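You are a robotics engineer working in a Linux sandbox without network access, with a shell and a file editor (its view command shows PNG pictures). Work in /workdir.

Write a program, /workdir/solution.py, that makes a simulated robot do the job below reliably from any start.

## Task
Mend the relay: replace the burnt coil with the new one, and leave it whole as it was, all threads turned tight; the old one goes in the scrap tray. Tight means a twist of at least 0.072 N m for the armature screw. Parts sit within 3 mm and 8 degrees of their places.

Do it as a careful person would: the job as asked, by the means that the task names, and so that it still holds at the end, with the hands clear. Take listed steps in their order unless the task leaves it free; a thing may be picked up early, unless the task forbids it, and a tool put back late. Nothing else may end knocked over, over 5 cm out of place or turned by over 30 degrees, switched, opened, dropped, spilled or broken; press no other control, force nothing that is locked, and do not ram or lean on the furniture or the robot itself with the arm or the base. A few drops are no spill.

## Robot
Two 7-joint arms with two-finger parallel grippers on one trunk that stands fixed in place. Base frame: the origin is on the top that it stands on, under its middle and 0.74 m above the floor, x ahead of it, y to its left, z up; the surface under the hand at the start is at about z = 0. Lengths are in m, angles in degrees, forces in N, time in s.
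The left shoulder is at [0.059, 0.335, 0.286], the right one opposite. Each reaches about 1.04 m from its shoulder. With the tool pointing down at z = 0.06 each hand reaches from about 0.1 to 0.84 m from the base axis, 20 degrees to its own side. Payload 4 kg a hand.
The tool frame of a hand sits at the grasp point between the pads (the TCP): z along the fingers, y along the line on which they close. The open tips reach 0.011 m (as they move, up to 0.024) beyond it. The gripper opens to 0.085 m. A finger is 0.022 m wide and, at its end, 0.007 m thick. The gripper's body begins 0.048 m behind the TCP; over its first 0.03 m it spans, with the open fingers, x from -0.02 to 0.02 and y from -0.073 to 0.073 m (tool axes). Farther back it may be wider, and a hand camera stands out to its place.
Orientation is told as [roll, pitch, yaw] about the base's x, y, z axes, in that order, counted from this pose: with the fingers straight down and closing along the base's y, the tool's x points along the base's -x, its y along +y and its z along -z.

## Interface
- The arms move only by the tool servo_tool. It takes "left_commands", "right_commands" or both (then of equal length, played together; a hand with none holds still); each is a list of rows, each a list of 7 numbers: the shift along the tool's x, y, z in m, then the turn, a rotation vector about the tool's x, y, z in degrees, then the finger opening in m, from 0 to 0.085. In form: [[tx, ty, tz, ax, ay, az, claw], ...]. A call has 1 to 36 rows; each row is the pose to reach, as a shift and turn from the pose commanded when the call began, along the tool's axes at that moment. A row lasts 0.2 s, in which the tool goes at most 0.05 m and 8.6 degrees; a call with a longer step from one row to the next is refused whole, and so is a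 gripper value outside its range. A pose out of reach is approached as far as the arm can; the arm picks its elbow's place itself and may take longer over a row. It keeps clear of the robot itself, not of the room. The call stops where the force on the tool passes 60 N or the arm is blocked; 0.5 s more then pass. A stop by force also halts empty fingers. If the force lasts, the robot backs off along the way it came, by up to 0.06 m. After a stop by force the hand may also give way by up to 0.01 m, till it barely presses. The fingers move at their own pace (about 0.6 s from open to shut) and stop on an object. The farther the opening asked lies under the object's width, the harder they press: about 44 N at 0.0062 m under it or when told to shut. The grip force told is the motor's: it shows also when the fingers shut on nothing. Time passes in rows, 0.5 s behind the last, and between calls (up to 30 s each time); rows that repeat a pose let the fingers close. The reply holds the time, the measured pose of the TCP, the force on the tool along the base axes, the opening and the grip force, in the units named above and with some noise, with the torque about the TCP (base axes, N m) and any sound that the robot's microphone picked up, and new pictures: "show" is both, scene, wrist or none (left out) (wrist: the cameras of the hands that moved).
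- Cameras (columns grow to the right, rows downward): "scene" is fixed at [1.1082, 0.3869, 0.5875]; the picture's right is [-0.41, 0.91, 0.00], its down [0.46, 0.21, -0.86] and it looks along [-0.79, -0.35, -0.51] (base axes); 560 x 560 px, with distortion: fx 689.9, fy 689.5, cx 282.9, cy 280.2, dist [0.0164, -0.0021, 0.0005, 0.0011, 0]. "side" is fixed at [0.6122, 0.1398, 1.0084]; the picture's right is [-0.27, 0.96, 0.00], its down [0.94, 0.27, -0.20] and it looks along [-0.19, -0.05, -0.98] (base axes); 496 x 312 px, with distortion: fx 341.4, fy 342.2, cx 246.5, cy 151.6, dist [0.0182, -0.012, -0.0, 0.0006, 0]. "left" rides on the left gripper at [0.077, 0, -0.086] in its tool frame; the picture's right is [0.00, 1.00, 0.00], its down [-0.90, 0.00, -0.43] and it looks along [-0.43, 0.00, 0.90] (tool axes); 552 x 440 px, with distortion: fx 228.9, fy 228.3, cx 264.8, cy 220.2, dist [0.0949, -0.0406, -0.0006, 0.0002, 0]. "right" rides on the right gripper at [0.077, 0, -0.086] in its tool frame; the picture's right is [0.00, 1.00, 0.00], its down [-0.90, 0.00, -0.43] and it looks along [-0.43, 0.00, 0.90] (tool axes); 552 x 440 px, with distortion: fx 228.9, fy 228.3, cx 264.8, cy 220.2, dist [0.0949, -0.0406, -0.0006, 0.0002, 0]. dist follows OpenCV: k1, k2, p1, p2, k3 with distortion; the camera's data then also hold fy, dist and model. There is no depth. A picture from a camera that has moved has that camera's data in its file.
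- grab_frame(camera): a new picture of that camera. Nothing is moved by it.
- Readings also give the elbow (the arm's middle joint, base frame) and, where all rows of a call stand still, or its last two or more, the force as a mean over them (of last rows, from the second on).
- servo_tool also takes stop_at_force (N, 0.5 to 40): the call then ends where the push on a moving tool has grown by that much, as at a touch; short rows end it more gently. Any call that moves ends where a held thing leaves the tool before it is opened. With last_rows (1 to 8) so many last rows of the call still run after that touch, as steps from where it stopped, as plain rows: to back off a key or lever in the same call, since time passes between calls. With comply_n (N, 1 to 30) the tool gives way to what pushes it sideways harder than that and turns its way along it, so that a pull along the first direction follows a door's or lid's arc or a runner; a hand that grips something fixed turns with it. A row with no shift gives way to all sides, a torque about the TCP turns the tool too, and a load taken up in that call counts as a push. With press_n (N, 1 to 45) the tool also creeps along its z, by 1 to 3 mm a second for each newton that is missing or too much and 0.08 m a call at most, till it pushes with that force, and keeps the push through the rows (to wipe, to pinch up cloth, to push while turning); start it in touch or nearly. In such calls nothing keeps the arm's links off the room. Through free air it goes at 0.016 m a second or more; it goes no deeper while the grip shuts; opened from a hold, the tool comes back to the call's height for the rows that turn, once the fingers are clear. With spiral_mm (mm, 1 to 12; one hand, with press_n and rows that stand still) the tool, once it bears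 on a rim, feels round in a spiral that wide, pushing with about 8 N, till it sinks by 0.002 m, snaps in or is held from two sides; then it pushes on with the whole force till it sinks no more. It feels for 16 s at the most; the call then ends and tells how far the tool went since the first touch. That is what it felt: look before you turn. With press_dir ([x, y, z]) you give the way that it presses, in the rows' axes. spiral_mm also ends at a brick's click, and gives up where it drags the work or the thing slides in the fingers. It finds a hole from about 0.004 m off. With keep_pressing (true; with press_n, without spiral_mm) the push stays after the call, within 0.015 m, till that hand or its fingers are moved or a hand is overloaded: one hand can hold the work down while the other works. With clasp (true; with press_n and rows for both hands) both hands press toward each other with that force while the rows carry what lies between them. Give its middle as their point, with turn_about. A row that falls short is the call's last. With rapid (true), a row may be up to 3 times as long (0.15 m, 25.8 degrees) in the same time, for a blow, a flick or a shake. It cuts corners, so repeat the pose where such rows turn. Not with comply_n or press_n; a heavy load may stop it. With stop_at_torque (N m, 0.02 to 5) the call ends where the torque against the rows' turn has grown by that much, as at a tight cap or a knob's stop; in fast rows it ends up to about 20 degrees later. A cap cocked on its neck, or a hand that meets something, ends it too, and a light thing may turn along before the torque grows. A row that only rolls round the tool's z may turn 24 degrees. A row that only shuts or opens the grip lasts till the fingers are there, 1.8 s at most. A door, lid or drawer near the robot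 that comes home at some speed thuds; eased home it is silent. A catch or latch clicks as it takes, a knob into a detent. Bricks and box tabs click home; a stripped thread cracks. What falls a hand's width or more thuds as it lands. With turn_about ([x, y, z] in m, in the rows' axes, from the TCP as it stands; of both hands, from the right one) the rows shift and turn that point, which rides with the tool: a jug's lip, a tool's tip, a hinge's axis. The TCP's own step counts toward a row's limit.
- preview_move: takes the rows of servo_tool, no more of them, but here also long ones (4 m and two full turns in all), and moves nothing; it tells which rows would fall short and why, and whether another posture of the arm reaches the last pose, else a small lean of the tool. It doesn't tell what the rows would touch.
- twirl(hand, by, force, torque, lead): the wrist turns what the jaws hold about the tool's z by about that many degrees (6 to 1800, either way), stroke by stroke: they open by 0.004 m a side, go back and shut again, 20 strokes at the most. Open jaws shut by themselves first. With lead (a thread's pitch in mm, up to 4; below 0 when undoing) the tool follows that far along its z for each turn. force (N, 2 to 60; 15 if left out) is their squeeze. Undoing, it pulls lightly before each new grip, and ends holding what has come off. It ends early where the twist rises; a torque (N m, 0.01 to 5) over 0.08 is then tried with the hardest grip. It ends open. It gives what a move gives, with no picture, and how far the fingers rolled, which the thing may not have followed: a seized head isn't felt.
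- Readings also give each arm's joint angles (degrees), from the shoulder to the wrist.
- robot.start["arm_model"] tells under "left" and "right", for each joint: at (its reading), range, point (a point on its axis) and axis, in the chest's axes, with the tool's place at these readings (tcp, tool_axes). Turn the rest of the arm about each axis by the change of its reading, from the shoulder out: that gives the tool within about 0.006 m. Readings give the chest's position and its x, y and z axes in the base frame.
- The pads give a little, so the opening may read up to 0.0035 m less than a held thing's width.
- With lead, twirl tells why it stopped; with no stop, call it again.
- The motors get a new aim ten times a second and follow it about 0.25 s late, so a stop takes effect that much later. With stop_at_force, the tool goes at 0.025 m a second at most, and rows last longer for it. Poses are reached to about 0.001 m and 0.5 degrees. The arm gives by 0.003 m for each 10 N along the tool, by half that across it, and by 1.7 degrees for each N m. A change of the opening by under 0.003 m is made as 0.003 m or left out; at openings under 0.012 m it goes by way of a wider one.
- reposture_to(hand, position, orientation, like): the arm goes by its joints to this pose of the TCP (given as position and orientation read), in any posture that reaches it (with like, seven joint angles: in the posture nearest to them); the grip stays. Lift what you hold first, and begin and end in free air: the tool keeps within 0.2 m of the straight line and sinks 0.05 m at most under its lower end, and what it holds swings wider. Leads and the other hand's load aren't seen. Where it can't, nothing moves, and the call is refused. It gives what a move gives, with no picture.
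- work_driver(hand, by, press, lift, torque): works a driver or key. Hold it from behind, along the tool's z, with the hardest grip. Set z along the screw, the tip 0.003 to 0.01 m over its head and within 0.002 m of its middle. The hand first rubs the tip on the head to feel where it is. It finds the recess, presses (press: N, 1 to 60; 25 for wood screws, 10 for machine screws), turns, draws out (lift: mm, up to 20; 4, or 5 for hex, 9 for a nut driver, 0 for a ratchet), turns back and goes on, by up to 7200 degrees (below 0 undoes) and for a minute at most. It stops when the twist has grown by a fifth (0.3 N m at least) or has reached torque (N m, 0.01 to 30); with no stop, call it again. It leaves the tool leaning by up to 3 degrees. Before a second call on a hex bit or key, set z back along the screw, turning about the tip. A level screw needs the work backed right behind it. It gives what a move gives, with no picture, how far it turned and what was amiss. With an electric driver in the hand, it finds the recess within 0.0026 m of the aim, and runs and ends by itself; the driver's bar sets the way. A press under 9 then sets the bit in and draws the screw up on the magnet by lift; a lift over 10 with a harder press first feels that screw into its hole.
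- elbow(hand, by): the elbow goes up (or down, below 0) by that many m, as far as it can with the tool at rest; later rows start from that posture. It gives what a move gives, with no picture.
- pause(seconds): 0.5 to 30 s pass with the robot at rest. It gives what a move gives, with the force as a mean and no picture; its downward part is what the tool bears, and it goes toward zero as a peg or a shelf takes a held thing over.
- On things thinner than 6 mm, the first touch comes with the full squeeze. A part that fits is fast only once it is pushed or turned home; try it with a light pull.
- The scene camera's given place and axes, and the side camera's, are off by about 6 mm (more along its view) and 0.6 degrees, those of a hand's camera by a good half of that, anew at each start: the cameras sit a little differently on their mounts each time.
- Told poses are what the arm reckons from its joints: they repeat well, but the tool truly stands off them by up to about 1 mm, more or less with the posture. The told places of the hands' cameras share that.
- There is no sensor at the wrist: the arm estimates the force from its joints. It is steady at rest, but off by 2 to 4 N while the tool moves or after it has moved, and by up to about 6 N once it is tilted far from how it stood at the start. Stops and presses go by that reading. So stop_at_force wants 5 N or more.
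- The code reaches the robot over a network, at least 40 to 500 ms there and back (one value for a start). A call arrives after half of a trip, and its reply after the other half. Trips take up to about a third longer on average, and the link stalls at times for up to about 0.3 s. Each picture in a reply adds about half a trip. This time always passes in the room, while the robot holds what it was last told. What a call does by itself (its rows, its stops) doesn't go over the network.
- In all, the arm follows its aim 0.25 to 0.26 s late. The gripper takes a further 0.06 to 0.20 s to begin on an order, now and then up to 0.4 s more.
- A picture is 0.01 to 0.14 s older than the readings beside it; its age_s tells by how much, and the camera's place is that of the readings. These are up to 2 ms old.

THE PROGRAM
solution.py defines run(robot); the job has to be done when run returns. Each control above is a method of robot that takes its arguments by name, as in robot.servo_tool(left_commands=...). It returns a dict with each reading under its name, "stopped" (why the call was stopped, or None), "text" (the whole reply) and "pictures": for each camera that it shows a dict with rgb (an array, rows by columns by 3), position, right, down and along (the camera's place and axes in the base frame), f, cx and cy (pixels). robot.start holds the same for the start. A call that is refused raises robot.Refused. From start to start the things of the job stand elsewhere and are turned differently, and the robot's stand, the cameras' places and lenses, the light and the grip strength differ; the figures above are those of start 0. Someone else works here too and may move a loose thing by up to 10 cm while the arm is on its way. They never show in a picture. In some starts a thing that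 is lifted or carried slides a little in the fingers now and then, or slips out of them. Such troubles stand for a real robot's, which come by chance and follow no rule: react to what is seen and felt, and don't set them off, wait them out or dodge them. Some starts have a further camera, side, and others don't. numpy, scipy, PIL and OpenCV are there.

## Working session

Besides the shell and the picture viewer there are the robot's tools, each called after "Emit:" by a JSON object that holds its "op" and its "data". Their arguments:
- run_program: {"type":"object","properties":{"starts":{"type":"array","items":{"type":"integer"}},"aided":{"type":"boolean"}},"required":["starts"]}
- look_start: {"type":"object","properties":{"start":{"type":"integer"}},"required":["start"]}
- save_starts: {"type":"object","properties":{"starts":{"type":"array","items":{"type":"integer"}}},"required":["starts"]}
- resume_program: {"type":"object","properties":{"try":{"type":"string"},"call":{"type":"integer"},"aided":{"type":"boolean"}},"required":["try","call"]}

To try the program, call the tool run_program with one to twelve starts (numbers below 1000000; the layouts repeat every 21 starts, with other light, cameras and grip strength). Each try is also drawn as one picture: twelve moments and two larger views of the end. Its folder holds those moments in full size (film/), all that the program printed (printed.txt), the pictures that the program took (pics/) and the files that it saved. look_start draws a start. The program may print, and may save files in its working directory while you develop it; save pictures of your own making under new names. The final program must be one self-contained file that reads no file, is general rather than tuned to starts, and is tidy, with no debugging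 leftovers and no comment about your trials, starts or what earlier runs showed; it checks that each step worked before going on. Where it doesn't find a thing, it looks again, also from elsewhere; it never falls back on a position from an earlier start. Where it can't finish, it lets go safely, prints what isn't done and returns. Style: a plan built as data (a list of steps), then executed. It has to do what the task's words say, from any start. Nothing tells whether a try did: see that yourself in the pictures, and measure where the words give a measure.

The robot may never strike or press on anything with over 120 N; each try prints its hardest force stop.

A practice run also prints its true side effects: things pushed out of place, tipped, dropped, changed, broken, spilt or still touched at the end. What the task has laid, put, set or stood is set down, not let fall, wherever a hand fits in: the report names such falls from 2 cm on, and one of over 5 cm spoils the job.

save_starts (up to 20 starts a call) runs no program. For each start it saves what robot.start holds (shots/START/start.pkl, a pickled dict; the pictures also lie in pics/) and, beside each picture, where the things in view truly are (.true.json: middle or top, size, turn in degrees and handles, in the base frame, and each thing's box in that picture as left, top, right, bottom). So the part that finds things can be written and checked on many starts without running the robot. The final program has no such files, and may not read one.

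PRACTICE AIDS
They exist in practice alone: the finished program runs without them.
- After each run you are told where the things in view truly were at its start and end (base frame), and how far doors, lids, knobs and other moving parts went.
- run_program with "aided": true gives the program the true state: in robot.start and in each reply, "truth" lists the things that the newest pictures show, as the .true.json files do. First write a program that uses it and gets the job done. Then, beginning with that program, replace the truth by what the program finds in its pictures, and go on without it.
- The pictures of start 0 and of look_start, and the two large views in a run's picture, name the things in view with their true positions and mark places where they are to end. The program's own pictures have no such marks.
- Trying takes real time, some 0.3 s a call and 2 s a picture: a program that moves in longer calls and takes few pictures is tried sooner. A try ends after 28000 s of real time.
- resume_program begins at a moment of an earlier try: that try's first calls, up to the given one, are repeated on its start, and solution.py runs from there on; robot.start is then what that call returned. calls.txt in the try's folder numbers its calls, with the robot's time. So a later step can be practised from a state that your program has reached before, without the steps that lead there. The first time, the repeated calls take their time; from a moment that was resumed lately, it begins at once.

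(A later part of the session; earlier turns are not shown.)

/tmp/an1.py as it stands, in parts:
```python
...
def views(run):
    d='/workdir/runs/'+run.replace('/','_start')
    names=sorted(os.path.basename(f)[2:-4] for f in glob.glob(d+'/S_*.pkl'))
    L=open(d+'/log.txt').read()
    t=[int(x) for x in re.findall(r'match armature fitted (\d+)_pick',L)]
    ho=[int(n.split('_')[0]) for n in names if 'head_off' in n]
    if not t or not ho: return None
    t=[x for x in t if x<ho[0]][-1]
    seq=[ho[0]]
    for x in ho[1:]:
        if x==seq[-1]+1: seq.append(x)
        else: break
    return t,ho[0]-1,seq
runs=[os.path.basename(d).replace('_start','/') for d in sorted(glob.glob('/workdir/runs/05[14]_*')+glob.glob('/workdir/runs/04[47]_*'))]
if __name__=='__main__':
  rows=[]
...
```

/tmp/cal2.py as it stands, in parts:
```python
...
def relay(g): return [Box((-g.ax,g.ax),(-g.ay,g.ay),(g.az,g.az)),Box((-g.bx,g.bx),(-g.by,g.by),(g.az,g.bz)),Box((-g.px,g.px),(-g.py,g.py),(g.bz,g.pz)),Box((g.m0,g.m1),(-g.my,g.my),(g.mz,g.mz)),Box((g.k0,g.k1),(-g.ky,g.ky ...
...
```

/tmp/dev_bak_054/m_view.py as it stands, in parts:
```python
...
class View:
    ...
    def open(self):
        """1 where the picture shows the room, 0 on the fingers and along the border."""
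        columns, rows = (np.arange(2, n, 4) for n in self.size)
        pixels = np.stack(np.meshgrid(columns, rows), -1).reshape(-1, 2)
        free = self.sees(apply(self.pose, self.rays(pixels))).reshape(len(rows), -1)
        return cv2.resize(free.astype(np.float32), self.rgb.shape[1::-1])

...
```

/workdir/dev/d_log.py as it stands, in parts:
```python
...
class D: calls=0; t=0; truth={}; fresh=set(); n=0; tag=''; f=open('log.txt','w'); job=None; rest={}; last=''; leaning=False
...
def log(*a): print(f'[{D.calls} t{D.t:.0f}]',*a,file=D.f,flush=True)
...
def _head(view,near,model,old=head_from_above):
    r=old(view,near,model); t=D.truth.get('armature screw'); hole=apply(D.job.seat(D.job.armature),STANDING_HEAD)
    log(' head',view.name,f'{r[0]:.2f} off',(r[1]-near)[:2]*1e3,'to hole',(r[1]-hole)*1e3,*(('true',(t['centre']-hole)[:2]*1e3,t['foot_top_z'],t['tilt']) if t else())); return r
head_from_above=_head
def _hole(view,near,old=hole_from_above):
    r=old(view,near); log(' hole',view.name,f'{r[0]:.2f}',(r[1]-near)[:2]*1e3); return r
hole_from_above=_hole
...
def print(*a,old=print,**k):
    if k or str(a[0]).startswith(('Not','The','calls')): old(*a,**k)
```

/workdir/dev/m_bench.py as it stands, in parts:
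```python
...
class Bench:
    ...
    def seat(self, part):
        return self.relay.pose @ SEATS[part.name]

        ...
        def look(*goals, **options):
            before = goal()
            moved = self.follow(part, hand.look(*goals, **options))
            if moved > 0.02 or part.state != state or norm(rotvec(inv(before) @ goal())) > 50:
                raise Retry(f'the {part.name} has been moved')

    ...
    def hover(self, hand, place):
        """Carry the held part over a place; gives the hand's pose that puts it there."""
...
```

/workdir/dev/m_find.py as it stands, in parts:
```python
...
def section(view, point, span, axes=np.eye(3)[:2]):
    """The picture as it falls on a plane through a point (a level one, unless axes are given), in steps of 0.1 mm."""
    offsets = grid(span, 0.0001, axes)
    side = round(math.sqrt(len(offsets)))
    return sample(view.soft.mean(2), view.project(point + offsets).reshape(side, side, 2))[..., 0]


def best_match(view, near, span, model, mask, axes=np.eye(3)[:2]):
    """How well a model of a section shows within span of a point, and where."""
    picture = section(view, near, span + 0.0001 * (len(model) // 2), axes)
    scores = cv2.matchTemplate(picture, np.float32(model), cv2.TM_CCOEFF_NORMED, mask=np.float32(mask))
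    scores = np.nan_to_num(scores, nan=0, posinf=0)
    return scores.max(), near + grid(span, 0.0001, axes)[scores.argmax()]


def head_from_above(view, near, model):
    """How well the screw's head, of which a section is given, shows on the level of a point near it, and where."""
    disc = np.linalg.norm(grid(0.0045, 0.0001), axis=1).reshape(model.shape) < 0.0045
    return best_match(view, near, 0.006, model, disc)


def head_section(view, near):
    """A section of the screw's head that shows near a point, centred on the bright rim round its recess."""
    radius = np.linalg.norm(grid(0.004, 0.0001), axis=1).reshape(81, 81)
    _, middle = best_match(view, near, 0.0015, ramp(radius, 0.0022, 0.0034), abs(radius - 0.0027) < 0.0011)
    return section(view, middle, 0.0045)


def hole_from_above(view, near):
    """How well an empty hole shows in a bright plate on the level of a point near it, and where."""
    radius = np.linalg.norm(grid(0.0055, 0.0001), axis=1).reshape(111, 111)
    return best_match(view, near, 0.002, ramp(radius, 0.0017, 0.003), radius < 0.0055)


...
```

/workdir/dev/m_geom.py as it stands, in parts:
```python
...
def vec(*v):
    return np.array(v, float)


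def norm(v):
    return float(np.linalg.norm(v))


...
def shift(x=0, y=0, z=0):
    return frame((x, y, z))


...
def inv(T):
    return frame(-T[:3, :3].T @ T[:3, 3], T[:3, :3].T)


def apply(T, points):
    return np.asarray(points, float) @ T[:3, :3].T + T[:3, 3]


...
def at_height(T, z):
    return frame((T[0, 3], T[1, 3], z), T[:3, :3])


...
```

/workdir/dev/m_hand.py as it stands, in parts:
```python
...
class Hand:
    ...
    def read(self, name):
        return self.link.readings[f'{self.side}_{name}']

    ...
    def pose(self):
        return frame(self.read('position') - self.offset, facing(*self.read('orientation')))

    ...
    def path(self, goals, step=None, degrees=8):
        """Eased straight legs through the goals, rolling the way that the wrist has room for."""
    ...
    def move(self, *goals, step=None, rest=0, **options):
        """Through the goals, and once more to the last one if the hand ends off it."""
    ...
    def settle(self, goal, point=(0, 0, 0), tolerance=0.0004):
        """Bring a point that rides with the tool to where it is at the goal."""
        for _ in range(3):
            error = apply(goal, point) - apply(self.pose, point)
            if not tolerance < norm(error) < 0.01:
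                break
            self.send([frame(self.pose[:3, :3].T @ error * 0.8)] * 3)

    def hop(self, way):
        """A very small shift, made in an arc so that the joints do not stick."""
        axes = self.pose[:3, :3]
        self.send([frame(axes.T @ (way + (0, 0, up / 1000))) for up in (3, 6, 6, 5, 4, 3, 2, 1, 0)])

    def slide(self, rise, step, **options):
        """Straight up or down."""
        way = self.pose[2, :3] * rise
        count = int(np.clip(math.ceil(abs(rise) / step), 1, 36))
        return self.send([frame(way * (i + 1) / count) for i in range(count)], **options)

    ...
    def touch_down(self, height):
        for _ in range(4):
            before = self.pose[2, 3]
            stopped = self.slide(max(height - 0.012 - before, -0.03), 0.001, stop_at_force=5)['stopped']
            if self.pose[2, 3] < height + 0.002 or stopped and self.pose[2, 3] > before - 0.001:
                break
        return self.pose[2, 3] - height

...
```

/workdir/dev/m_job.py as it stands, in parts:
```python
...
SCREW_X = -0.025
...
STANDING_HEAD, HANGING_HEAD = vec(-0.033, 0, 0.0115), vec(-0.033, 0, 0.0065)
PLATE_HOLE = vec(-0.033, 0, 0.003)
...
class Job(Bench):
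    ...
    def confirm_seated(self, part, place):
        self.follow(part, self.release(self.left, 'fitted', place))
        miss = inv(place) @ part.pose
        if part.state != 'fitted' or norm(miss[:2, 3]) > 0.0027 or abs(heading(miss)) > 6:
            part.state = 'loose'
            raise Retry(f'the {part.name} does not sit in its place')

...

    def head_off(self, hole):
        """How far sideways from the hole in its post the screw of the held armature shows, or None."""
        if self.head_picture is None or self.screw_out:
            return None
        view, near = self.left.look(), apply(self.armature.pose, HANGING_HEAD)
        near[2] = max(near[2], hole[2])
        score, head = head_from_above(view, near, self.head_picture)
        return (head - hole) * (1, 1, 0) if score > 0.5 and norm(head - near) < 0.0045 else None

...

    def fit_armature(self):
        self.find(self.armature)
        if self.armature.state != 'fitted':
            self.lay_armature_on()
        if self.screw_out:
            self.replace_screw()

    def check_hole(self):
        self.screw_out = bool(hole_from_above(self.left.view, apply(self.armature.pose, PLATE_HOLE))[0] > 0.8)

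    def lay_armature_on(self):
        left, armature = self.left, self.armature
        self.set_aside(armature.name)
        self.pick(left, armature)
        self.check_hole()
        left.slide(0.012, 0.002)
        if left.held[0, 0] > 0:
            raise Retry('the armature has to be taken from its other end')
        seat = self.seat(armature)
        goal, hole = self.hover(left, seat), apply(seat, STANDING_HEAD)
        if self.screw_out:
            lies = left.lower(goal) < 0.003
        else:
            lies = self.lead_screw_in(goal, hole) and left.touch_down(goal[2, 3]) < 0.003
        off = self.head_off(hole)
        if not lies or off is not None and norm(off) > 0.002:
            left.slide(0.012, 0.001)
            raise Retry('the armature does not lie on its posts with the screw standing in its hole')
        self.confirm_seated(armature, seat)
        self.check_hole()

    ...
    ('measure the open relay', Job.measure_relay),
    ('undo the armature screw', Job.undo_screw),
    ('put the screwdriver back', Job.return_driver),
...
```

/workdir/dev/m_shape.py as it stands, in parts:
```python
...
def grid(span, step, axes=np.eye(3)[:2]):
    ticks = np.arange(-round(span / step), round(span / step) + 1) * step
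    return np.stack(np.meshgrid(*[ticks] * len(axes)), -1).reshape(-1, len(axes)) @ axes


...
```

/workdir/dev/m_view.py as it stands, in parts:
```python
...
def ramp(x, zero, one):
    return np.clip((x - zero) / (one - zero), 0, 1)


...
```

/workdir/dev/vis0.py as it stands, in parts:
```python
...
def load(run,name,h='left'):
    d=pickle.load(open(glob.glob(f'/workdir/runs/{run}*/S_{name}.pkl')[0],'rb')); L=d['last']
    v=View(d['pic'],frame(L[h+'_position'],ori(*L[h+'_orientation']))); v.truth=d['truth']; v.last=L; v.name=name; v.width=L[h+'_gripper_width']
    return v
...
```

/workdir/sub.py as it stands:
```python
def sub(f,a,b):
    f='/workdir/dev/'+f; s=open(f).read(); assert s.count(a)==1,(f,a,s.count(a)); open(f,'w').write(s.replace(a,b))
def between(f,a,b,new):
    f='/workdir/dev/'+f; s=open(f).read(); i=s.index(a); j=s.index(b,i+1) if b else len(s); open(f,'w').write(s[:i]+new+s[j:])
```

```bash
cd /workdir; grep "TRY\|JAM\|  |\| hole\|STOP" runs/059_*/log.txt | cut -c1-130
```

```text
[3 t808]  hole 005_go 0.82 [-0.1  0. ]
[11 t822] TRY 0 0.0005 008 z8.8 to[-0.8 -0.1] in[0.6 0.6] true[-0.  0.] f79 t0/0 s0.99 F[-1. -0. -1.] 
      | 009 z6.3 to[-0.4  0.5] in[0.9 0.9] true[1. 1.] f77 t0/0 s0.91 F[ 2. -1.  1.] jump 0.4
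[21 t837] TRY 1 0.0005 013 z8.7 to[ 1.2 -0.4] in[0.8 0.9] true[-0.  1.] f80 t0/0 s0.90 F[-0.  0.  1.] 
      | 014 z5.6 to[0.3 0.3] in[-0.1  1.5] true[-1.  2.] f76 t0/1 s0.84 F[ 0.  2. -3.] jump 1.1
[29 t849] TRY 2 0.0005 017 z9.0 to[0.7 0.6] in[-0.5  1.5] true[-1.  2.] f79 t1/1 s0.81 F[1. 2. 1.] 
      | 018 z5.9 to[0.  0.3] in[-1.2  1.1] true[-2.  2.] f76 t0/2 s0.61 F[ 2. -1.  1.] jump 0.8
[37 t861] TRY 3 0.0005 021 z8.8 to[ 1.3 -0.4] in[-1.1  1. ] true[-1.  1.] f78 t2/2 s0.61 F[0. 1. 1.] 
      | 022 z6.4 to[-0.3  0.4] in[-2.5  1.4] true[-3.  2.] f76 t0/2 s0.70 F[-2.  1.  1.] jump 1.5
[41 t866]       | aim 024 z9.1 to[0.2 0.2] in[-2.5  1.4] true[-2.  2.] f78 t2/2 s0.66 F[-1. -0.  1.]
[43 t870]       | down 025 z6.4 to[-0.2  0.7] in[-2.5  1.4] true[-3.  1.] f76 t0/2 s0.68 F[-3.  3.  4.]
[45 t872]       | drag False 026 z5.1 to[0.5 0.6] in[-1.  1.] true[-2.  1.] f76 t0/2 s0.62 F[ 1. -0.  2.]
[47 t875]       | drag False 027 z5.2 to[0.5 0.4] in[0.  0.5] true[-1.  1.] f76 t0/2 s0.71 F[ 1. -0.  2.]
[49 t878]       | up 028 z9.2 to[-0.4  0.4] in[-0.6  0.2] true[-1.  1.] f78 t2/2 s0.64 F[ 0. -2. -3.]
[54 t885] TRY 4 0.0005 030 z9.2 to[-0.2  0.5] in[-0.6  0.2] true[-1.  0.] f78 t2/2 s0.64 F[-1. -1.  0.] 
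      | 031 z6.0 to[0.  0.5] in[-0.4 -0.1] true[-1.  0.] f76 t0/3 s0.65 F[ 0. -0. -0.] jump 0.4
[60 t894] TRY 5 0.0005 033 z9.3 to[-1.   0.5] in[-0.8 -0.2] true[-1.  0.] f78 t3/3 s0.65 F[-2.  0.  1.] 
      | 034 z5.6 to[0.4 0.3] in[ 0.  -0.1] true[-1.  0.] f76 t0/3 s0.67 F[-2.  1.  0.] jump 0.8
[71 t912] TRY 6 0.0005 038 z8.4 to[-0.5  0.3] in[-2.3  1.3] true[-3.  2.] f77 t2/2 s0.81 F[ 1. -1. -1.] 
      | 039 z7.2 to[-0.2  0.6] in[-3.3  1.3] true[-4.  1.] f76 t0/3 s0.82 F[-2.  3.  3.] jump 1.0
[75 t918]       | aim 041 z9.1 to[-0.3  0. ] in[-3.7  1.4] true[-4.  1.] f77 t3/3 s0.75 F[ 0.  1. -0.]
[77 t921]       | down 042 z5.4 to[0.4 0.3] in[-2.7  1. ] true[-4.  1.] f76 t0/3 s0.71 F[-4.  1.  1.]
[79 t924]       | drag False 043 z5.0 to[0.1 0.4] in[-2.  1.] true[-3.  1.] f76 t0/4 s0.78 F[-0.  2. -1.]
[81 t927]       | drag False 044 z4.6 to[0.3 0.7] in[-1.  1.] true[-2.  1.] f76 t0/4 s0.74 F[-2.  0. -2.]
[83 t929]       | up 045 z9.3 to[-0.6  0.6] in[-1.7  1.1] true[-2.  1.] f77 t4/4 s0.76 F[-1. -0.  0.]
[93 t947] TRY 7 0.0005 049 z8.6 to[-1.   0.3] in[-3.2 -0.2] true[-3.  0.] f76 t0/5 s0.62 F[0. 0. 0.] 
      | 050 z6.6 to[-0.2  0.3] in[-2.5 -0.2] true[-3.  0.] f76 t0/6 s0.58 F[-1. -1.  0.] jump 0.7
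[110 t976]       | aim 058 z8.9 to[-1.1 -0.5] in[-6.8  0.2] true[-117.  -21.] f-4 t74/6 s0.51 F[0. 1. 0.]
[112 t979]       | down 059 z5.8 to[-1.8 -0.1] in[-9.  -0.5] true[-119.  -22.] f-4 t74/6 s0.52 F[-0.  0.  3.]
[114 t982]       | drag False 060 z6.1 to[-5.3 -0.4] in[-8.4 -0.4] true[-115.  -21.] f-4 t74/6 s0.55 F[ 2. -0.  0.]
[116 t985]       | drag False 061 z6.6 to[-5.4 -0.4] in[-8.4 -0.4] true[-115.  -21.] f-4 t74/6 s0.54 F[ 8. -0. -1.]
[118 t987]       | up 062 z9.0 to[-5.6 -0.3] in[-8.4 -0.4] true[-115.  -21.] f-4 t74/7 s0.54 F[ 8.  0. -5.]
[127 t1001]       | aim 067 z8.9 to[-0.1  0.1] in[-6.7  0.3] true[-118.  -21.] f-4 t74/6 s0.51 F[ 0. -0.  2.]
[129 t1005]       | down 068 z6.2 to[-2.3 -0.7] in[-8.8 -0.3] true[-118.  -21.] f-4 t74/6 s0.54 F[ 0. -1.  3.]
[131 t1007]       | drag False 069 z6.3 to[-5.2 -0.5] in[-8.4 -0.1] true[-115.  -21.] f-4 t74/6 s0.52 F[ 4. -0.  2.]
[133 t1010]       | drag False 070 z7.0 to[-5.8 -0.5] in[-8.6 -0.2] true[-115.  -21.] f-4 t74/7 s0.52 F[12. -1.  1.]
[135 t1012]       | up 071 z8.6 to[-5.8 -0.3] in[-8.5 -0.2] true[-114.  -21.] f-4 t74/7 s0.53 F[ 9. -1. -2.]
[142 t1024]       | aim 075 z9.3 to[0.3 0.1] in[-6.7  0.3] true[-119.  -21.] f-4 t74/6 s0.49 F[-2.  1.  1.]
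[144 t1027]       | down 076 z6.2 to[-1.9 -0.6] in[-9.  -0.2] true[-119.  -21.] f-4 t74/6 s0.53 F[-2. -2.  4.]
[146 t1030]       | drag False 077 z6.3 to[-5.4 -0.4] in[-8.5 -0.2] true[-115.  -21.] f-4 t74/6 s0.53 F[ 3. -1.  3.]
[148 t1032]       | drag False 078 z6.8 to[-5.4 -0.4] in[-8.4 -0.3] true[-115.  -21.] f-4 t74/7 s0.52 F[ 6. -1.  1.]
[150 t1035]       | up 079 z7.2 to[-5.7 -0.4] in[-8.5 -0.3] true[-115.  -21.] f-4 t74/7 s0.55 F[ 7. -1. -3.]
[155 t1042]       | aim 082 z8.5 to[0.  0.3] in[-6.6  0.1] true[-118.  -21.] f-4 t74/6 s0.51 F[ 0. -1. -0.]
[157 t1045]       | down 083 z6.1 to[-2.3 -0.1] in[-9.  -0.2] true[-118.  -21.] f-4 t74/6 s0.52 F[1. 0. 4.]
[159 t1048]       | drag False 084 z6.2 to[-5.  -0.1] in[-8.3 -0.3] true[-115.  -21.] f-4 t74/6 s0.54 F[ 2. -1.  4.]
[161 t1051]       | drag False 085 z6.9 to[-5.6 -0.1] in[-8.3 -0.3] true[-114.  -21.] f-4 t74/7 s0.54 F[ 9. -2.  2.]
[163 t1053]       | up 086 z7.3 to[-5.5 -0.1] in[-8.2 -0.4] true[-114.  -22.] f-4 t74/7 s0.53 F[10. -2. -2.]
[163 t1053] JAM
```

```bash
cd /workdir; grep " head \|TROUBLE\|SCREW\|SLIDE.*armature\|lower arm" runs/051_start94/log.txt | grep -v stroke | cut -c1-150 | head -44; grep -h " head .*head_off" runs/0{44,47,51,54}_*/log.txt | awk '{t=$NF; b=(t>20)?"topp":"up"; printf "%s %.1f\n", b, $5-0.049}' | sort | uniq -c
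```

```text
[56 t199] TROUBLE Slipped the driver slipped from the right hand ['undo_screw:2038', 'fetch_driver:1881', 'travel:275', 'check_hold:210']
[340 t826]  lower armature -0.3 [545.2 189.2] q [ 12.  46.  -7.  94.   7.  40. 158.] err [-0.02 -1.89 -0.08] yaw -0.1 tilt 0/0
[405 t972]  head 093_head_off 0.85 off [-1.1 -0.1] to hole [-0.64  0.5   4.  ] true [0.51 1.04] [0.08, 0.093] 1
[407 t976]  head 094_head_off 0.85 off [-1.1 -0.1] to hole [-0.34 -0.4   3.7 ] true [0.51 0.04] [0.08, 0.093] 1
[409 t979]  head 095_head_off 0.86 off [-1.1 -0.1] to hole [ 0.06 -0.3   3.6 ] true [1.51 0.04] [0.08, 0.093] 1
[411 t983]  head 096_head_off 0.85 off [-1.1 -0.1] to hole [0.06 0.9  3.7 ] true [1.51 1.04] [0.08, 0.093] 1
[413 t986]  head 097_head_off 0.86 off [-1.1 -0.1] to hole [-0.14 -0.5   4.5 ] true [1.51 0.04] [0.081, 0.094] 1
[415 t990]  head 098_head_off 0.86 off [-1.1 -0.1] to hole [ 0.16 -0.1   3.6 ] true [1.51 0.04] [0.08, 0.093] 1
[417 t993]  head 099_head_off 0.70 off [-2.8  1.1] to hole [-1.64  0.9   0.8 ] true [ 1.51 -3.96] [0.077, 0.09] 0
[419 t995]  head 100_head_off 0.71 off [-0.5 -5.2] to hole [ 0.36 -5.3   3.7 ] true [ 1.51 -3.96] [0.08, 0.093] 0
[421 t998]  head 101_head_off 0.70 off [-2.8  1.1] to hole [-1.84  0.9   1.2 ] true [ 1.51 -3.96] [0.077, 0.09] 0
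[423 t1001]  head 102_head_off 0.69 off [-2.8  1.1] to hole [-1.64  1.    3.3 ] true [ 2.51 -3.96] [0.08, 0.093] 0
[425 t1004]  head 103_head_off 0.71 off [-2.7  1.2] to hole [-0.44  0.5   4.5 ] true [ 3.51 -4.96] [0.081, 0.094] 0
[427 t1008]  head 104_head_off 0.72 off [-0.3 -5.2] to hole [ 1.56 -6.1   3.7 ] true [ 2.51 -4.96] [0.08, 0.093] 0
[429 t1011]  head 105_head_off 0.72 off [-0.3 -5.2] to hole [-0.54 -5.9   3.9 ] true [ 0.51 -4.96] [0.08, 0.093] 0
[431 t1015]  head 106_head_off 0.74 off [-0.3 -5.2] to hole [-0.94 -5.3   4.3 ] true [ 0.51 -4.96] [0.08, 0.093] 0
[433 t1018]  head 107_head_off 0.71 off [-0.2 -5.3] to hole [-0.64 -5.4   1.  ] true [ 0.51 -4.96] [0.077, 0.09] 0
[435 t1021]  head 108_head_off 0.70 off [ 0.3 -5.2] to hole [-0.84 -5.4   0.  ] true [-0.49 -3.96] [0.077, 0.091] 4
[438 t1026]  lower armature 2.7 [507.4  68.8] q [ 27.  40.  -6.  88.   6.  51. 146.] err [-0.42 -1.14 -0.13] yaw -0.3 tilt 1/6
[439 t1026]  head 109_head_off 0.82 off [ 1.  -5.2] to hole [ 1.36 -4.72  0.  ] true [ 0.51 -3.96] [0.077, 0.091] 7
[502 t1190] TROUBLE Stuck the screw is nowhere to be seen ['fit_armature:1781', 'replace_screw:1706', 'lay_screw:1687', 'find:1198']
     21 topp 0.3
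     60 topp 0.4
      8 topp 0.5
      3 up 0.6
     43 up 0.7
    203 up 0.8
     39 up 0.9
```

```bash
cd /workdir; cat > /tmp/e2.py <<'E'
from sub import *
sub('m_find.py','''    """How well the screw's head, of which a section is given, shows on the level of a point near it, and where."""
    disc = np.linalg.norm(grid(0.0045, 0.0001), axis=1).reshape(model.shape) < 0.0045
    return best_match(view, near, 0.006, model, disc)
''','''    """How well the screw's head, of which a section is given, shows on the level of a point near it, and where.

    The contrast has to agree as well as the pattern, which tells the head from an empty hole.
    """
    picture, disc = section(view, near, 0.0115), radii(0.0045) < 0.0045
    model = model - model[disc].mean()

    def mean(image, weights=1):
        return cv2.matchTemplate(np.float32(image), np.float32(weights * disc / disc.sum()), cv2.TM_CCORR)

    scores = 2 * mean(picture, model) / (mean(picture ** 2) - mean(picture) ** 2 + model[disc].var())
    return scores.max(), near + grid(0.007, 0.0001)[scores.argmax()]
''')
sub('m_find.py','''def head_from_above(''','''def radii(span):
    """How far each point of a section lies from its middle."""
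    return np.hypot(*np.meshgrid(*[np.linspace(-span, span, round(span / 0.00005) + 1)] * 2))


def head_from_above(''')
sub('m_find.py',"np.linalg.norm(grid(0.004, 0.0001), axis=1).reshape(81, 81)","radii(0.004)")
sub('m_find.py',"np.linalg.norm(grid(0.0055, 0.0001), axis=1).reshape(111, 111)","radii(0.0055)")
E
./py /tmp/e2.py; cat > /tmp/an6.py <<'E'
import sys; sys.path.insert(0,'/tmp')
from an1 import *
from multiprocessing import Pool
np.set_printoptions(precision=1,suppress=True,linewidth=200)
def one(r):
    src='054/98' if r>'056' else r
    vs=views(src)
    if not vs: return []
    v,b=load(src,vs[0]); T=head_section(v,apply(b.seat(b.armature),STANDING_HEAD)); out=[]
    ns=[int(os.path.basename(f)[2:5]) for f in sorted(glob.glob('/workdir/runs/'+r.replace('/','_start')+'/S_*.pkl')) if 'head_off' in f or '_show' in f][:70 if r>'056' else 20]
    for n in ns:
        v,b=load(r,n); hole=apply(b.seat(b.armature),STANDING_HEAD); near=apply(b.armature.pose,HANGING_HEAD); near[2]=max(near[2],hole[2])
        s,p=head_from_above(v,near,T); t=v.truth['armature screw']; tr=(vec(*t['centre'])-near)[:2]*1e3
        kind='gone' if norm(tr)>20 else 'topp' if t['tilt']>20 else 'thrown' if norm(tr)>3 else 'up'
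        out.append((kind,s,r,n,(p-near)[:2]*1e3,tr,hole_from_above(v,apply(b.armature.pose,PLATE_HOLE))[0]))
    return out
if __name__=='__main__':
    A=sum(Pool(6).map(one,runs+['057/98','058/98','059/98']),[])
    for k in('up','topp','gone','thrown'):
        a=sorted([x for x in A if x[0]==k],key=lambda x:x[1]); print(k,len(a),np.round(np.percentile([x[1] for x in a],[0,5,50,95,100])*100),'max err',max(norm(x[4]-x[5]) for x in a))
        if k=='thrown':
            for x in a: print('  ',x[2],x[3],f'{x[1]:.2f}',x[4],x[5],f'hole {x[6]:.2f}')
        if k=='up':
            for x in a[:8]: print('  ',x[2],x[3],f'{x[1]:.2f}',x[4],x[5])
E
./py /tmp/an6.py
```

```text
up 337 [53. 69. 83. 90. 95.] max err 2.7667188069048074
   059/98 51 0.53 [-3.4 -0.7] [-2.9  0.1]
   059/98 19 0.56 [-1.   0.6] [-1.9  0.6]
   059/98 20 0.57 [-1.   0.6] [-1.7  1.1]
   059/98 21 0.57 [-1.1  0.6] [-1.2  1.1]
   059/98 49 0.59 [-3.2 -0.5] [-2.9  0.3]
   059/98 18 0.61 [-1.2  0.8] [-2.   1.5]
   059/98 26 0.62 [-1.1  0.6] [-2.3  1.2]
   059/98 33 0.65 [-0.9 -0.5] [-0.6  0. ]
topp 36 [33. 38. 43. 48. 49.] max err 5.924931892487491
gone 18 [31. 31. 37. 45. 45.] max err 114.6184530503832
thrown 52 [49. 54. 79. 87. 89.] max err 1.944950116651713
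   059/98 54 0.49 [-3.2 -0.6] [-3.7  0.3] hole 0.53
   059/98 53 0.52 [-4.7 -0.8] [-3.9  0.3] hole 0.51
   059/98 55 0.52 [-4.6 -0.7] [-4.2  0.3] hole 0.48
   059/98 41 0.55 [-3.8  1.1] [-4.2  1.1] hole 0.48
   059/98 50 0.59 [-2.5 -0.5] [-3.1  0.2] hole 0.51
   059/98 57 0.59 [-5.9 -0.3] [-4.6  0.5] hole 0.32
   059/98 24 0.60 [-2.6  1.1] [-2.5  1.9] hole 0.48
   059/98 56 0.61 [-5.5 -0.1] [-4.1  0.8] hole 0.40
   059/98 23 0.62 [-2.6  1.1] [-2.8  1.9] hole 0.47
   059/98 25 0.62 [-2.6  1. ] [-3.1  1.5] hole 0.46
   059/98 22 0.67 [-2.4  1.1] [-2.9  1.8] hole 0.53
   057/98 6 0.68 [-4.4 -0.8] [-4.7  0.1] hole 0.46
   059/98 43 0.70 [-2.   0.6] [-2.9  1.3] hole 0.51
   059/98 52 0.71 [-3.9 -0.7] [-3.1 -0. ] hole 0.48
   058/98 48 0.71 [5.5 1.7] [4.7 2.5] hole 0.92
   059/98 42 0.72 [-2.8  0.7] [-3.8  1.4] hole 0.53
   058/98 49 0.74 [5.6 1.8] [5.  2.6] hole 0.91
   058/98 45 0.75 [5.3 1.6] [4.9 2.2] hole 0.91
   058/98 44 0.75 [5.4 1.6] [5.  2.2] hole 0.91
   058/98 42 0.75 [5.4 1.6] [5.  2.2] hole 0.91
   058/98 43 0.76 [5.4 1.6] [5.  2.2] hole 0.91
   059/98 39 0.76 [-3.4  0.9] [-3.8  1.5] hole 0.52
   059/98 38 0.77 [-2.4  1. ] [-2.6  1.7] hole 0.61
   058/98 46 0.77 [5.4 1.7] [4.9 2.3] hole 0.92
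   058/98 47 0.77 [5.4 1.7] [4.9 2.3] hole 0.91
   059/98 40 0.78 [-3.4  1.2] [-3.1  1.3] hole 0.40
   051/94 108 0.79 [ 1.1 -5.5] [ 0.7 -3.8] hole 0.91
   051/94 101 0.80 [ 0.3 -5.5] [ 0.6 -3.8] hole 0.90
   051/94 103 0.80 [ 0.3 -5.5] [ 1.3 -4.3] hole 0.87
   051/94 102 0.80 [ 0.3 -5.5] [ 1.4 -3.9] hole 0.89
   058/98 31 0.81 [3.9 1.7] [2.6 2.5] hole 0.87
   051/94 99 0.82 [ 0.3 -5.5] [ 0.4 -3.8] hole 0.89
   051/94 100 0.82 [ 0.2 -5.5] [ 0.7 -3.9] hole 0.89
   051/94 107 0.83 [ 0.5 -5.5] [ 1.  -4.9] hole 0.91
   058/98 29 0.83 [3.9 1.6] [3.  2.1] hole 0.86
   051/94 104 0.83 [ 0.4 -5.5] [ 0.7 -4.1] hole 0.89
   058/98 30 0.83 [3.9 1.7] [3.  2.1] hole 0.88
   058/98 27 0.83 [3.9 1.7] [3.  2.1] hole 0.88
   051/94 105 0.83 [ 0.4 -5.5] [ 0.8 -4.3] hole 0.89
   058/98 34 0.83 [3.9 1.6] [3.5 2.5] hole 0.85
   058/98 32 0.83 [3.9 1.6] [3.5 2.5] hole 0.86
   058/98 33 0.83 [3.9 1.6] [3.5 2.5] hole 0.84
   051/94 109 0.83 [ 1.6 -5.6] [ 0.2 -4.4] hole 0.91
   051/94 106 0.84 [ 0.4 -5.5] [ 1.2 -4.9] hole 0.89
   058/98 28 0.84 [3.9 1.7] [2.9 2.1] hole 0.87
   058/98 37 0.85 [3.7 1.7] [2.8 2.6] hole 0.87
   058/98 36 0.85 [3.7 1.7] [2.8 2.6] hole 0.87
   058/98 35 0.86 [3.7 1.7] [2.8 2.6] hole 0.88
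   058/98 38 0.87 [3.6 1.6] [2.6 2.4] hole 0.86
   058/98 39 0.87 [3.6 1.5] [2.6 2.4] hole 0.86
   058/98 41 0.88 [3.6 1.4] [2.6 1.9] hole 0.85
   058/98 40 0.89 [3.6 1.5] [2.6 2.4] hole 0.86
```

```bash
cd /workdir; cat > /tmp/an7.py <<'E'
from lab2 import *
row=[]
for r,n,z in(('059/98',5,.077),('054/98',72,.077),('057/98',6,.0895),('059/98',56,.0925)):
    v,b=load(r,n); p=apply(b.relay.pose,(SCREW_X,0,z)); s=section(v,p,.014); s=cv2.normalize(s,None,0,255,cv2.NORM_MINMAX).astype(np.uint8); row.append(s)
    R=radii(.0042); sc,h=best_match(v,p,.0015,ramp(R,.002,.0032),R<.0042); print(sc,(h-p)*1e3)
cv2.imwrite('/workdir/m.png',np.hstack(row))
E
./py /tmp/an7.py
```

```text
0.8996719 [0. 0. 0.]
0.93978846 [-0.1  0.   0. ]
0.42879295 [-0.4  0.   0. ]
0.5758508 [-0.5  0.4  0. ]
```

View /workdir/m.png

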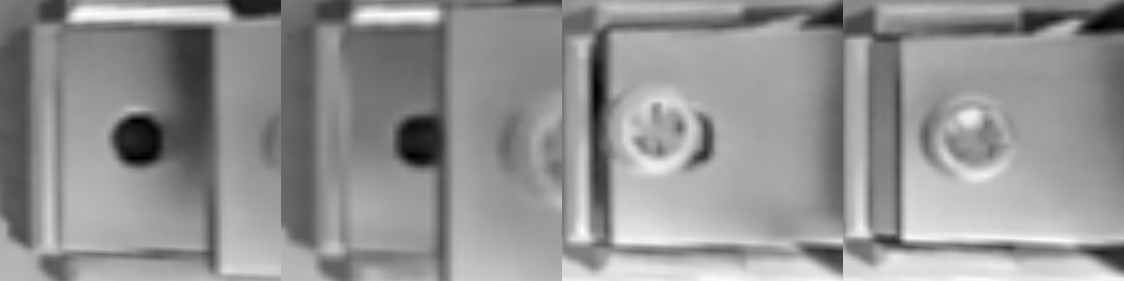

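```bash
cd /workdir; cat dev/sub.py; cat > /tmp/e3.py <<'E'
from sub import *
import re
s=open('/workdir/dev/m_job.py').read()
a=s.index("    def head_off(self, hole):"); b=s.index("    def fit_armature(self):")
s=s[:a]+'''    def seen_head(self, view, near):
        """Where the upright screw's head shows on the level of a point near it, or None."""
        if self.head_picture is None:
            return None
        score, head = head_from_above(view, near, self.head_picture)
        return head if score > 0.5 + 20 * norm(head - near) else None

    def head_off(self, hole):
        """How far sideways from the hole in its post the screw of the held armature shows, or None."""
        view, near = self.left.look(), apply(self.armature.pose, HANGING_HEAD)
        head = None if self.screw_out else self.seen_head(view, vec(*near[:2], max(near[2], hole[2])))
        return None if head is None else (head - hole) * (1, 1, 0)

    def post_hole(self, seat):
        """Where the screw's head is to stand, by the hole in its post as that shows past the held armature."""
        left, mouth = self.left, apply(seat, STANDING_HEAD * (1, 1, 0))
        view = left.look(seat @ shift(0.011, 0, 0.016) @ inv(left.held), step=0.004)
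        score, hole = hole_from_above(view, mouth, 0.004)
        return (hole if score > 0.8 and norm(hole - mouth) < 0.0015 else mouth) + STANDING_HEAD * (0, 0, 1)

    def lead_screw_in(self, goal, hole):
        """Bring the screw, which hangs loose in the held armature, into the hole in its post; tells whether it went."""
        left = self.left

        def aim():
            for tolerance in np.geomspace(0.00016, 0.0008, 20):
                off = self.head_off(hole)
                if off is None:
                    off, tolerance = (apply(self.armature.pose, HANGING_HEAD) - hole) * (1, 1, 0), 0.0005
                error = vec(0, 0, goal[2, 3] + 0.0093 - left.pose[2, 3]) - off
                if norm(error[:2]) < tolerance and abs(error[2]) < 0.001:
                    break
                left.hop(0.8 * error)

        def sinks_to(height):
            left.slide(goal[2, 3] + height - left.pose[2, 3], 0.0005)
            off = self.head_off(hole)
            return off is None or norm(off) < 0.0015

        left.move(shift(z=0.016) @ goal, shift(z=0.0093) @ goal, step=0.003, rest=1)
        for _ in range(4):
            aim()
            if all(sinks_to(height) for height in (0.006, 0.0047)):
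                left.move(at_height(goal, left.pose[2, 3]), step=0.0005)
                left.settle(at_height(goal, left.pose[2, 3]))
                return True
            left.slide(goal[2, 3] + 0.0093 - left.pose[2, 3], 0.001)
        return False

'''+s[b:]
open('/workdir/dev/m_job.py','w').write(s)
sub('m_job.py',"        self.screw_out = bool(hole_from_above(self.left.view, apply(self.armature.pose, PLATE_HOLE))[0] > 0.8)\n",
'''        view, pose = self.left.view, self.armature.pose
        empty = hole_from_above(view, apply(pose, PLATE_HOLE), 0.0055)[0] > 0.8
        self.screw_out = bool(empty and self.seen_head(view, apply(pose, STANDING_HEAD)) is None)
''')
sub('m_job.py',"goal, hole = self.hover(left, seat), apply(seat, STANDING_HEAD)","goal, hole = self.hover(left, seat), self.post_hole(seat)")
sub('m_find.py','def hole_from_above(view, near):','def hole_from_above(view, near, span):')
sub('m_find.py','''    radius = radii(0.0055)
    return best_match(view, near, 0.002, ramp(radius, 0.0017, 0.003), radius < 0.0055)''','''    return best_match(view, near, 0.002, ramp(radii(span), 0.0017, 0.003), radii(span) < span)''')
sub('d_log.py',"def _hole(view,near,old=hole_from_above):\n    r=old(view,near);","def _hole(view,near,span,old=hole_from_above):\n    r=old(view,near,span);")
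E
./py /tmp/e3.py; grep -n "hole_from_above" dev/m_*.py
cat > /tmp/tm.py <<'E'
from lab2 import *
import base64,pickle
v,b=load('054/98',56); T=head_section(v,apply(b.seat(b.armature),STANDING_HEAD))
open('/workdir/dev/x_lead.py','w').write("TM='%s'\n"%base64.b64encode(pickle.dumps(np.float16(T))).decode()+'''
def go(job):
    left=job.left; S='armature screw'; seat=job.seat(job.armature); job.head_picture=np.float32(pickle.loads(base64.b64decode(TM)))
    goal=seat@inv(left.held); rng=np.random.default_rng(SEED)
    left.move(shift(z=.02)@goal,step=.003); hole=job.post_hole(seat)
    def show():
        v=left.look(); near=apply(job.armature.pose,HANGING_HEAD); near[2]=max(near[2],hole[2])
        sc,head=_head.__defaults__[0](v,near,job.head_picture); t=D.truth[S]
        return dict(n=v.name[:3],sc=sc,inp=(head-near)[:2]*1e3,to=(head-hole)[:2]*1e3,z=(left.pose-goal)[2,3]*1e3,
                    true=(vec(*t['centre'])-near)[:2]*1e3,foot=t['foot_top_z'][0]*1e3,tilt=t['tilt'],at=D.truth['relay armature']['tilt'])
    def txt(s): return f"{s['n']} z{s['z']:.1f} to{s['to'].round(1)} in{s['inp'].round(1)} true{s['true'].round(0)} f{s['foot']:.0f} t{s['tilt']}/{s['at']} s{s['sc']:.2f}"
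    def to(h,step=.0005): left.slide(goal[2,3]+h-left.pose[2,3],step)
    for i in range(PLAIN):
        c=D.calls; r=job.lead_screw_in(goal,hole); log('TRY plain',r,D.calls-c,txt(show())); to(.012,.001)
        left.move(goal@shift(*rng.normal(0,.002,2),-.016),step=.003)
    if PROVOKE:
        left.move(shift(z=.016)@goal,shift(z=.0093)@goal,step=.003,rest=1)
        for i in range(PROVOKE):
            a=rng.uniform(0,6.283); s=show(); left.hop(vec(*((vec(math.cos(a),math.sin(a))*R-s['to'])*.0009),goal[2,3]+.0093-left.pose[2,3]))
            s0=show(); to(.006); s=show(); log('TRY',i,txt(s0),'|',txt(s)); to(.0093,.001)
            if norm(s['inp'])>3.3: break
    r=job.lead_screw_in(goal,hole); log('TRY lead',r,txt(show()))
    log('TRY down',left.touch_down(goal[2,3]),txt(show()))
    job.confirm_seated(job.armature,seat); job.check_hole(); log('TRY end',job.screw_out,D.truth[S]['centre'],D.truth[S]['tilt'],D.truth['relay armature']['centre'])
SEED,PLAIN,PROVOKE,R=1,8,0,1.5
''')
E
./py /tmp/tm.py; ./mkx 054/98 343 x_lead.py
```

```text
dev/m_find.py:203:def hole_from_above(view, near, span):
dev/m_job.py:248:        score, hole = hole_from_above(view, mouth, 0.004)
dev/m_job.py:289:        empty = hole_from_above(view, apply(pose, PLATE_HOLE), 0.0055)[0] > 0.8
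2338 solution.py
smoke okcat: dev/sub.py: No such file or directory
```

Emit:
{"op": "resume_program", "data": {"try": "054_start98", "call": 343, "aided": true}}

```text
start 98: the program crashed; ended at 1149 s after 230 calls; force stops 0; side effects: none; picture: runs/060_start98/film.png
truly, at the start (base frame, m): coil middle [0.624, 0.076, 0.021], turned 51.0 degrees; relay armature middle [0.502, 0.07, 0.084], turned 180.0 degrees; armature screw middle [0.475, 0.07, 0.077], turned 180.0 degrees; relay cover middle [0.5, 0.07, 0.06], turned 180.0 degrees; burnt coil middle [0.506, 0.07, 0.053], turned 180.0 degrees; scrap tray top [0.288, -0.022, 0.004], turned -164.0 degrees; leaflet middle [0.458, -0.235, 0.133], turned -175.0 degrees; scrap tray middle [0.288, -0.022, 0.015], turned -164.0 degrees
truly, at the end (base frame, m): coil middle [0.506, 0.07, 0.053], turned -1.0 degrees; relay armature middle [0.497, 0.068, 0.088], turned 175.0 degrees; armature screw middle [0.474, 0.07, 0.083], turned -116.0 degrees; relay cover middle [0.619, 0.269, 0.036], turned 180.0 degrees; burnt coil middle [0.303, -0.019, 0.025], turned -164.0 degrees; scrap tray top [0.288, -0.023, 0.004], turned -164.0 degrees; scrap tray middle [0.288, -0.023, 0.015], turned -164.0 degrees; leaflet middle [0.458, -0.235, 0.133], turned -175.0 degrees; kitting board middle [0.78, 0.03, 0.008], turned 180.0 degrees; cross screwdriver middle [0.155, 0.168, 0.015], turned 24.0 degrees
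Traceback (most recent call last):
  File "solution.py", line 2364, in run
    job=restore(robot); go(job); print('calls',D.calls,'time',D.t)
                        ~~^^^^^
  File "solution.py", line 2389, in go
    job.confirm_seated(job.armature,seat); job.check_hole(); log('TRY end',job.screw_out,D.truth[S]['centre'],D.truth[S]['tilt'],D.truth['relay armature']['centre'])
    ~~~~~~~~~~~~~~~~~~^^^^^^^^^^^^^^^^^^^
  File "solution.py", line 1706, in confirm_seated
    raise Retry(f'the {part.name} does not sit in its place')
<run_path>.Retry: the armature does not sit in its place
```

```bash
cd /workdir; grep -B3 "TRY" runs/060_*/log.txt | grep -v "^--" | cut -c1-120; grep "hole 0" runs/060_*/log.txt
```

```text
[24 t845]  head 015_head_off 0.71 off [0.4 0.2] to hole [0.23 0.03 4.23] true [-0.84  0.74] [0.08, 0.093] 0
[26 t848]  head 016_head_off 0.70 off [0.4 0.2] to hole [0.13 0.23 1.43] true [-0.84  0.74] [0.077, 0.09] 0
[28 t850]  head 017_head_off 0.76 off [0.3 0.1] to hole [-0.07 -0.07  0.03] true [-0.84  0.74] [0.076, 0.089] 0
[30 t852] TRY plain True 27 018 z4.7 to[-0.  -0.1] in[ 0.1 -0.4] true[-1.  0.] f76 t0/1 s0.85
[36 t861]  head 020_head_off 0.87 off [-0.3 -0.5] to hole [ 0.26 -0.04  4.37] true [-0.84  0.74] [0.08, 0.093] 1
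[38 t864]  head 021_head_off 0.89 off [-0.3 -0.5] to hole [-0.07  0.26  1.53] true [-0.84  0.74] [0.077, 0.09] 1
[40 t866]  head 022_head_off 0.84 off [-0.1 -0.6] to hole [0.13 0.06 0.13] true [-0.84  0.74] [0.076, 0.089] 0
[45 t872] TRY plain True 12 023 z4.0 to[ 0.2 -0.1] in[ 0.4 -0.4] true[-1.  0.] f76 t0/1 s0.84
[63 t901]  head 031_head_off 0.83 off [0.1 0.1] to hole [ 0.33 -0.    4.25] true [0.16 0.74] [0.079, 0.092] 1
[65 t904]  head 032_head_off 0.89 off [-0.4 -0.1] to hole [-0.17 -0.3   0.55] true [-0.84  0.74] [0.076, 0.089] 0
[67 t906]  head 033_head_off 0.81 off [-0.2 -0.1] to hole [ 0.03 -0.1   0.  ] true [-0.84  0.74] [0.076, 0.089] 0
[69 t908] TRY plain True 21 034 z4.3 to[-0.3 -0.1] in[-0.2 -0.2] true[-1.  1.] f76 t0/1 s0.83
[77 t920]  head 037_head_off 0.86 off [-0.3 -0.5] to hole [0.07 0.06 4.57] true [0.16 0.74] [0.079, 0.092] 1
[79 t924]  head 038_head_off 0.89 off [-0.5 -0.8] to hole [-0.13 -0.34  1.27] true [-0.84  0.74] [0.076, 0.089] 0
[81 t926]  head 039_head_off 0.84 off [-0.1 -0.5] to hole [-0.03 -0.1   0.  ] true [-0.84  0.74] [0.076, 0.089] 0
[86 t931] TRY plain True 14 040 z4.1 to[-0.4  0.1] in[ 0.  -0.4] true[-1.  0.] f76 t0/2 s0.82
[134 t1010]  head 063_head_off 0.77 off [4.  0.5] to hole [0.13 0.04 4.05] true [0.16 0.74] [0.078, 0.091] 0
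[136 t1013]  head 064_head_off 0.76 off [2.9 0.6] to hole [-0.47  0.04  1.45] true [-0.84  0.74] [0.076, 0.089] 0
[138 t1015]  head 065_head_off 0.77 off [2.9 0.6] to hole [-0.33  0.04  1.37] true [-0.84  0.74] [0.076, 0.089] 1
[143 t1022] TRY plain True 54 066 z5.4 to[-0.2 -0. ] in[2.9 0.5] true[2. 1.] f76 t2/0 s0.70
[156 t1043]  head 071_head_off 0.76 off [2.9 0.5] to hole [ 0.23 -0.1   4.33] true [-0.84  0.74] [0.079, 0.092] 1
[158 t1046]  head 072_head_off 0.70 off [2.8 0.6] to hole [-0.17  0.04  1.63] true [-0.84  0.74] [0.076, 0.089] 0
[160 t1048]  head 073_head_off 0.72 off [2.8 0.6] to hole [-0.17 -0.06  1.63] true [-0.84  0.74] [0.076, 0.089] 0
[165 t1055] TRY plain True 18 074 z5.4 to[-0.2 -0.2] in[2.7 0.5] true[2. 1.] f76 t2/0 s0.71
[178 t1076]  head 079_head_off 0.67 off [2.8 0.6] to hole [0.3  0.2  4.31] true [0.16 0.74] [0.079, 0.092] 0
[180 t1079]  head 080_head_off 0.81 off [2.2 0.5] to hole [-0.33 -0.2   1.47] true [-0.84  0.74] [0.076, 0.089] 0
[182 t1081]  head 081_head_off 0.79 off [2.2 0.5] to hole [-0.3  -0.23  1.39] true [-0.84  0.74] [0.076, 0.089] 1
[187 t1088] TRY plain True 18 082 z5.7 to[-0.1 -0.1] in[2.3 0.4] true[1. 1.] f76 t1/0 s0.82
[193 t1097]  head 084_head_off 0.79 off [2.3 0.5] to hole [ 0.3  -0.03  4.19] true [0.16 0.74] [0.079, 0.092] 1
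[195 t1100]  head 085_head_off 0.80 off [2.5 0.5] to hole [-0.03 -0.03  1.84] true [-0.84  0.74] [0.076, 0.089] 0
[197 t1102]  head 086_head_off 0.80 off [2.5 0.5] to hole [-0.1  -0.07  1.86] true [-0.84  0.74] [0.076, 0.089] 1
[202 t1108] TRY plain True 12 087 z5.7 to[-0.1 -0.1] in[2.5 0.5] true[2. 1.] f76 t1/1 s0.81
[215 t1129]  head 092_head_off 0.83 off [2.5 0.5] to hole [0.2  0.24 4.41] true [0.16 0.74] [0.079, 0.092] 0
[217 t1132]  head 093_head_off 0.73 off [2.  0.4] to hole [-0.03  0.04  1.47] true [-0.84  0.74] [0.076, 0.089] 0
[219 t1135]  head 094_head_off 0.76 off [2.  0.4] to hole [-0.    0.1   1.39] true [-0.84  0.74] [0.076, 0.089] 0
[224 t1141] TRY lead True 095 z5.7 to[-0.1 -0.2] in[2.  0.5] true[1. 1.] f76 t1/0 s0.80
[226 t1144]  lower armature 4.5 [507.4  68.6] q [ 28.  40.  -4.  87.   3.  53. 148.] err [ 2.77 -0.39  1.1 ] yaw -0.1 ti
[227 t1145] TRY down 0.004512992346220324 096 z4.5 to[-0.1 -0.2] in[2.2 0.5] true[1. 1.] f76 t2/1 s0.85
[2 t808]  hole 004_post_hole 0.90 [0.2 0.1]
```

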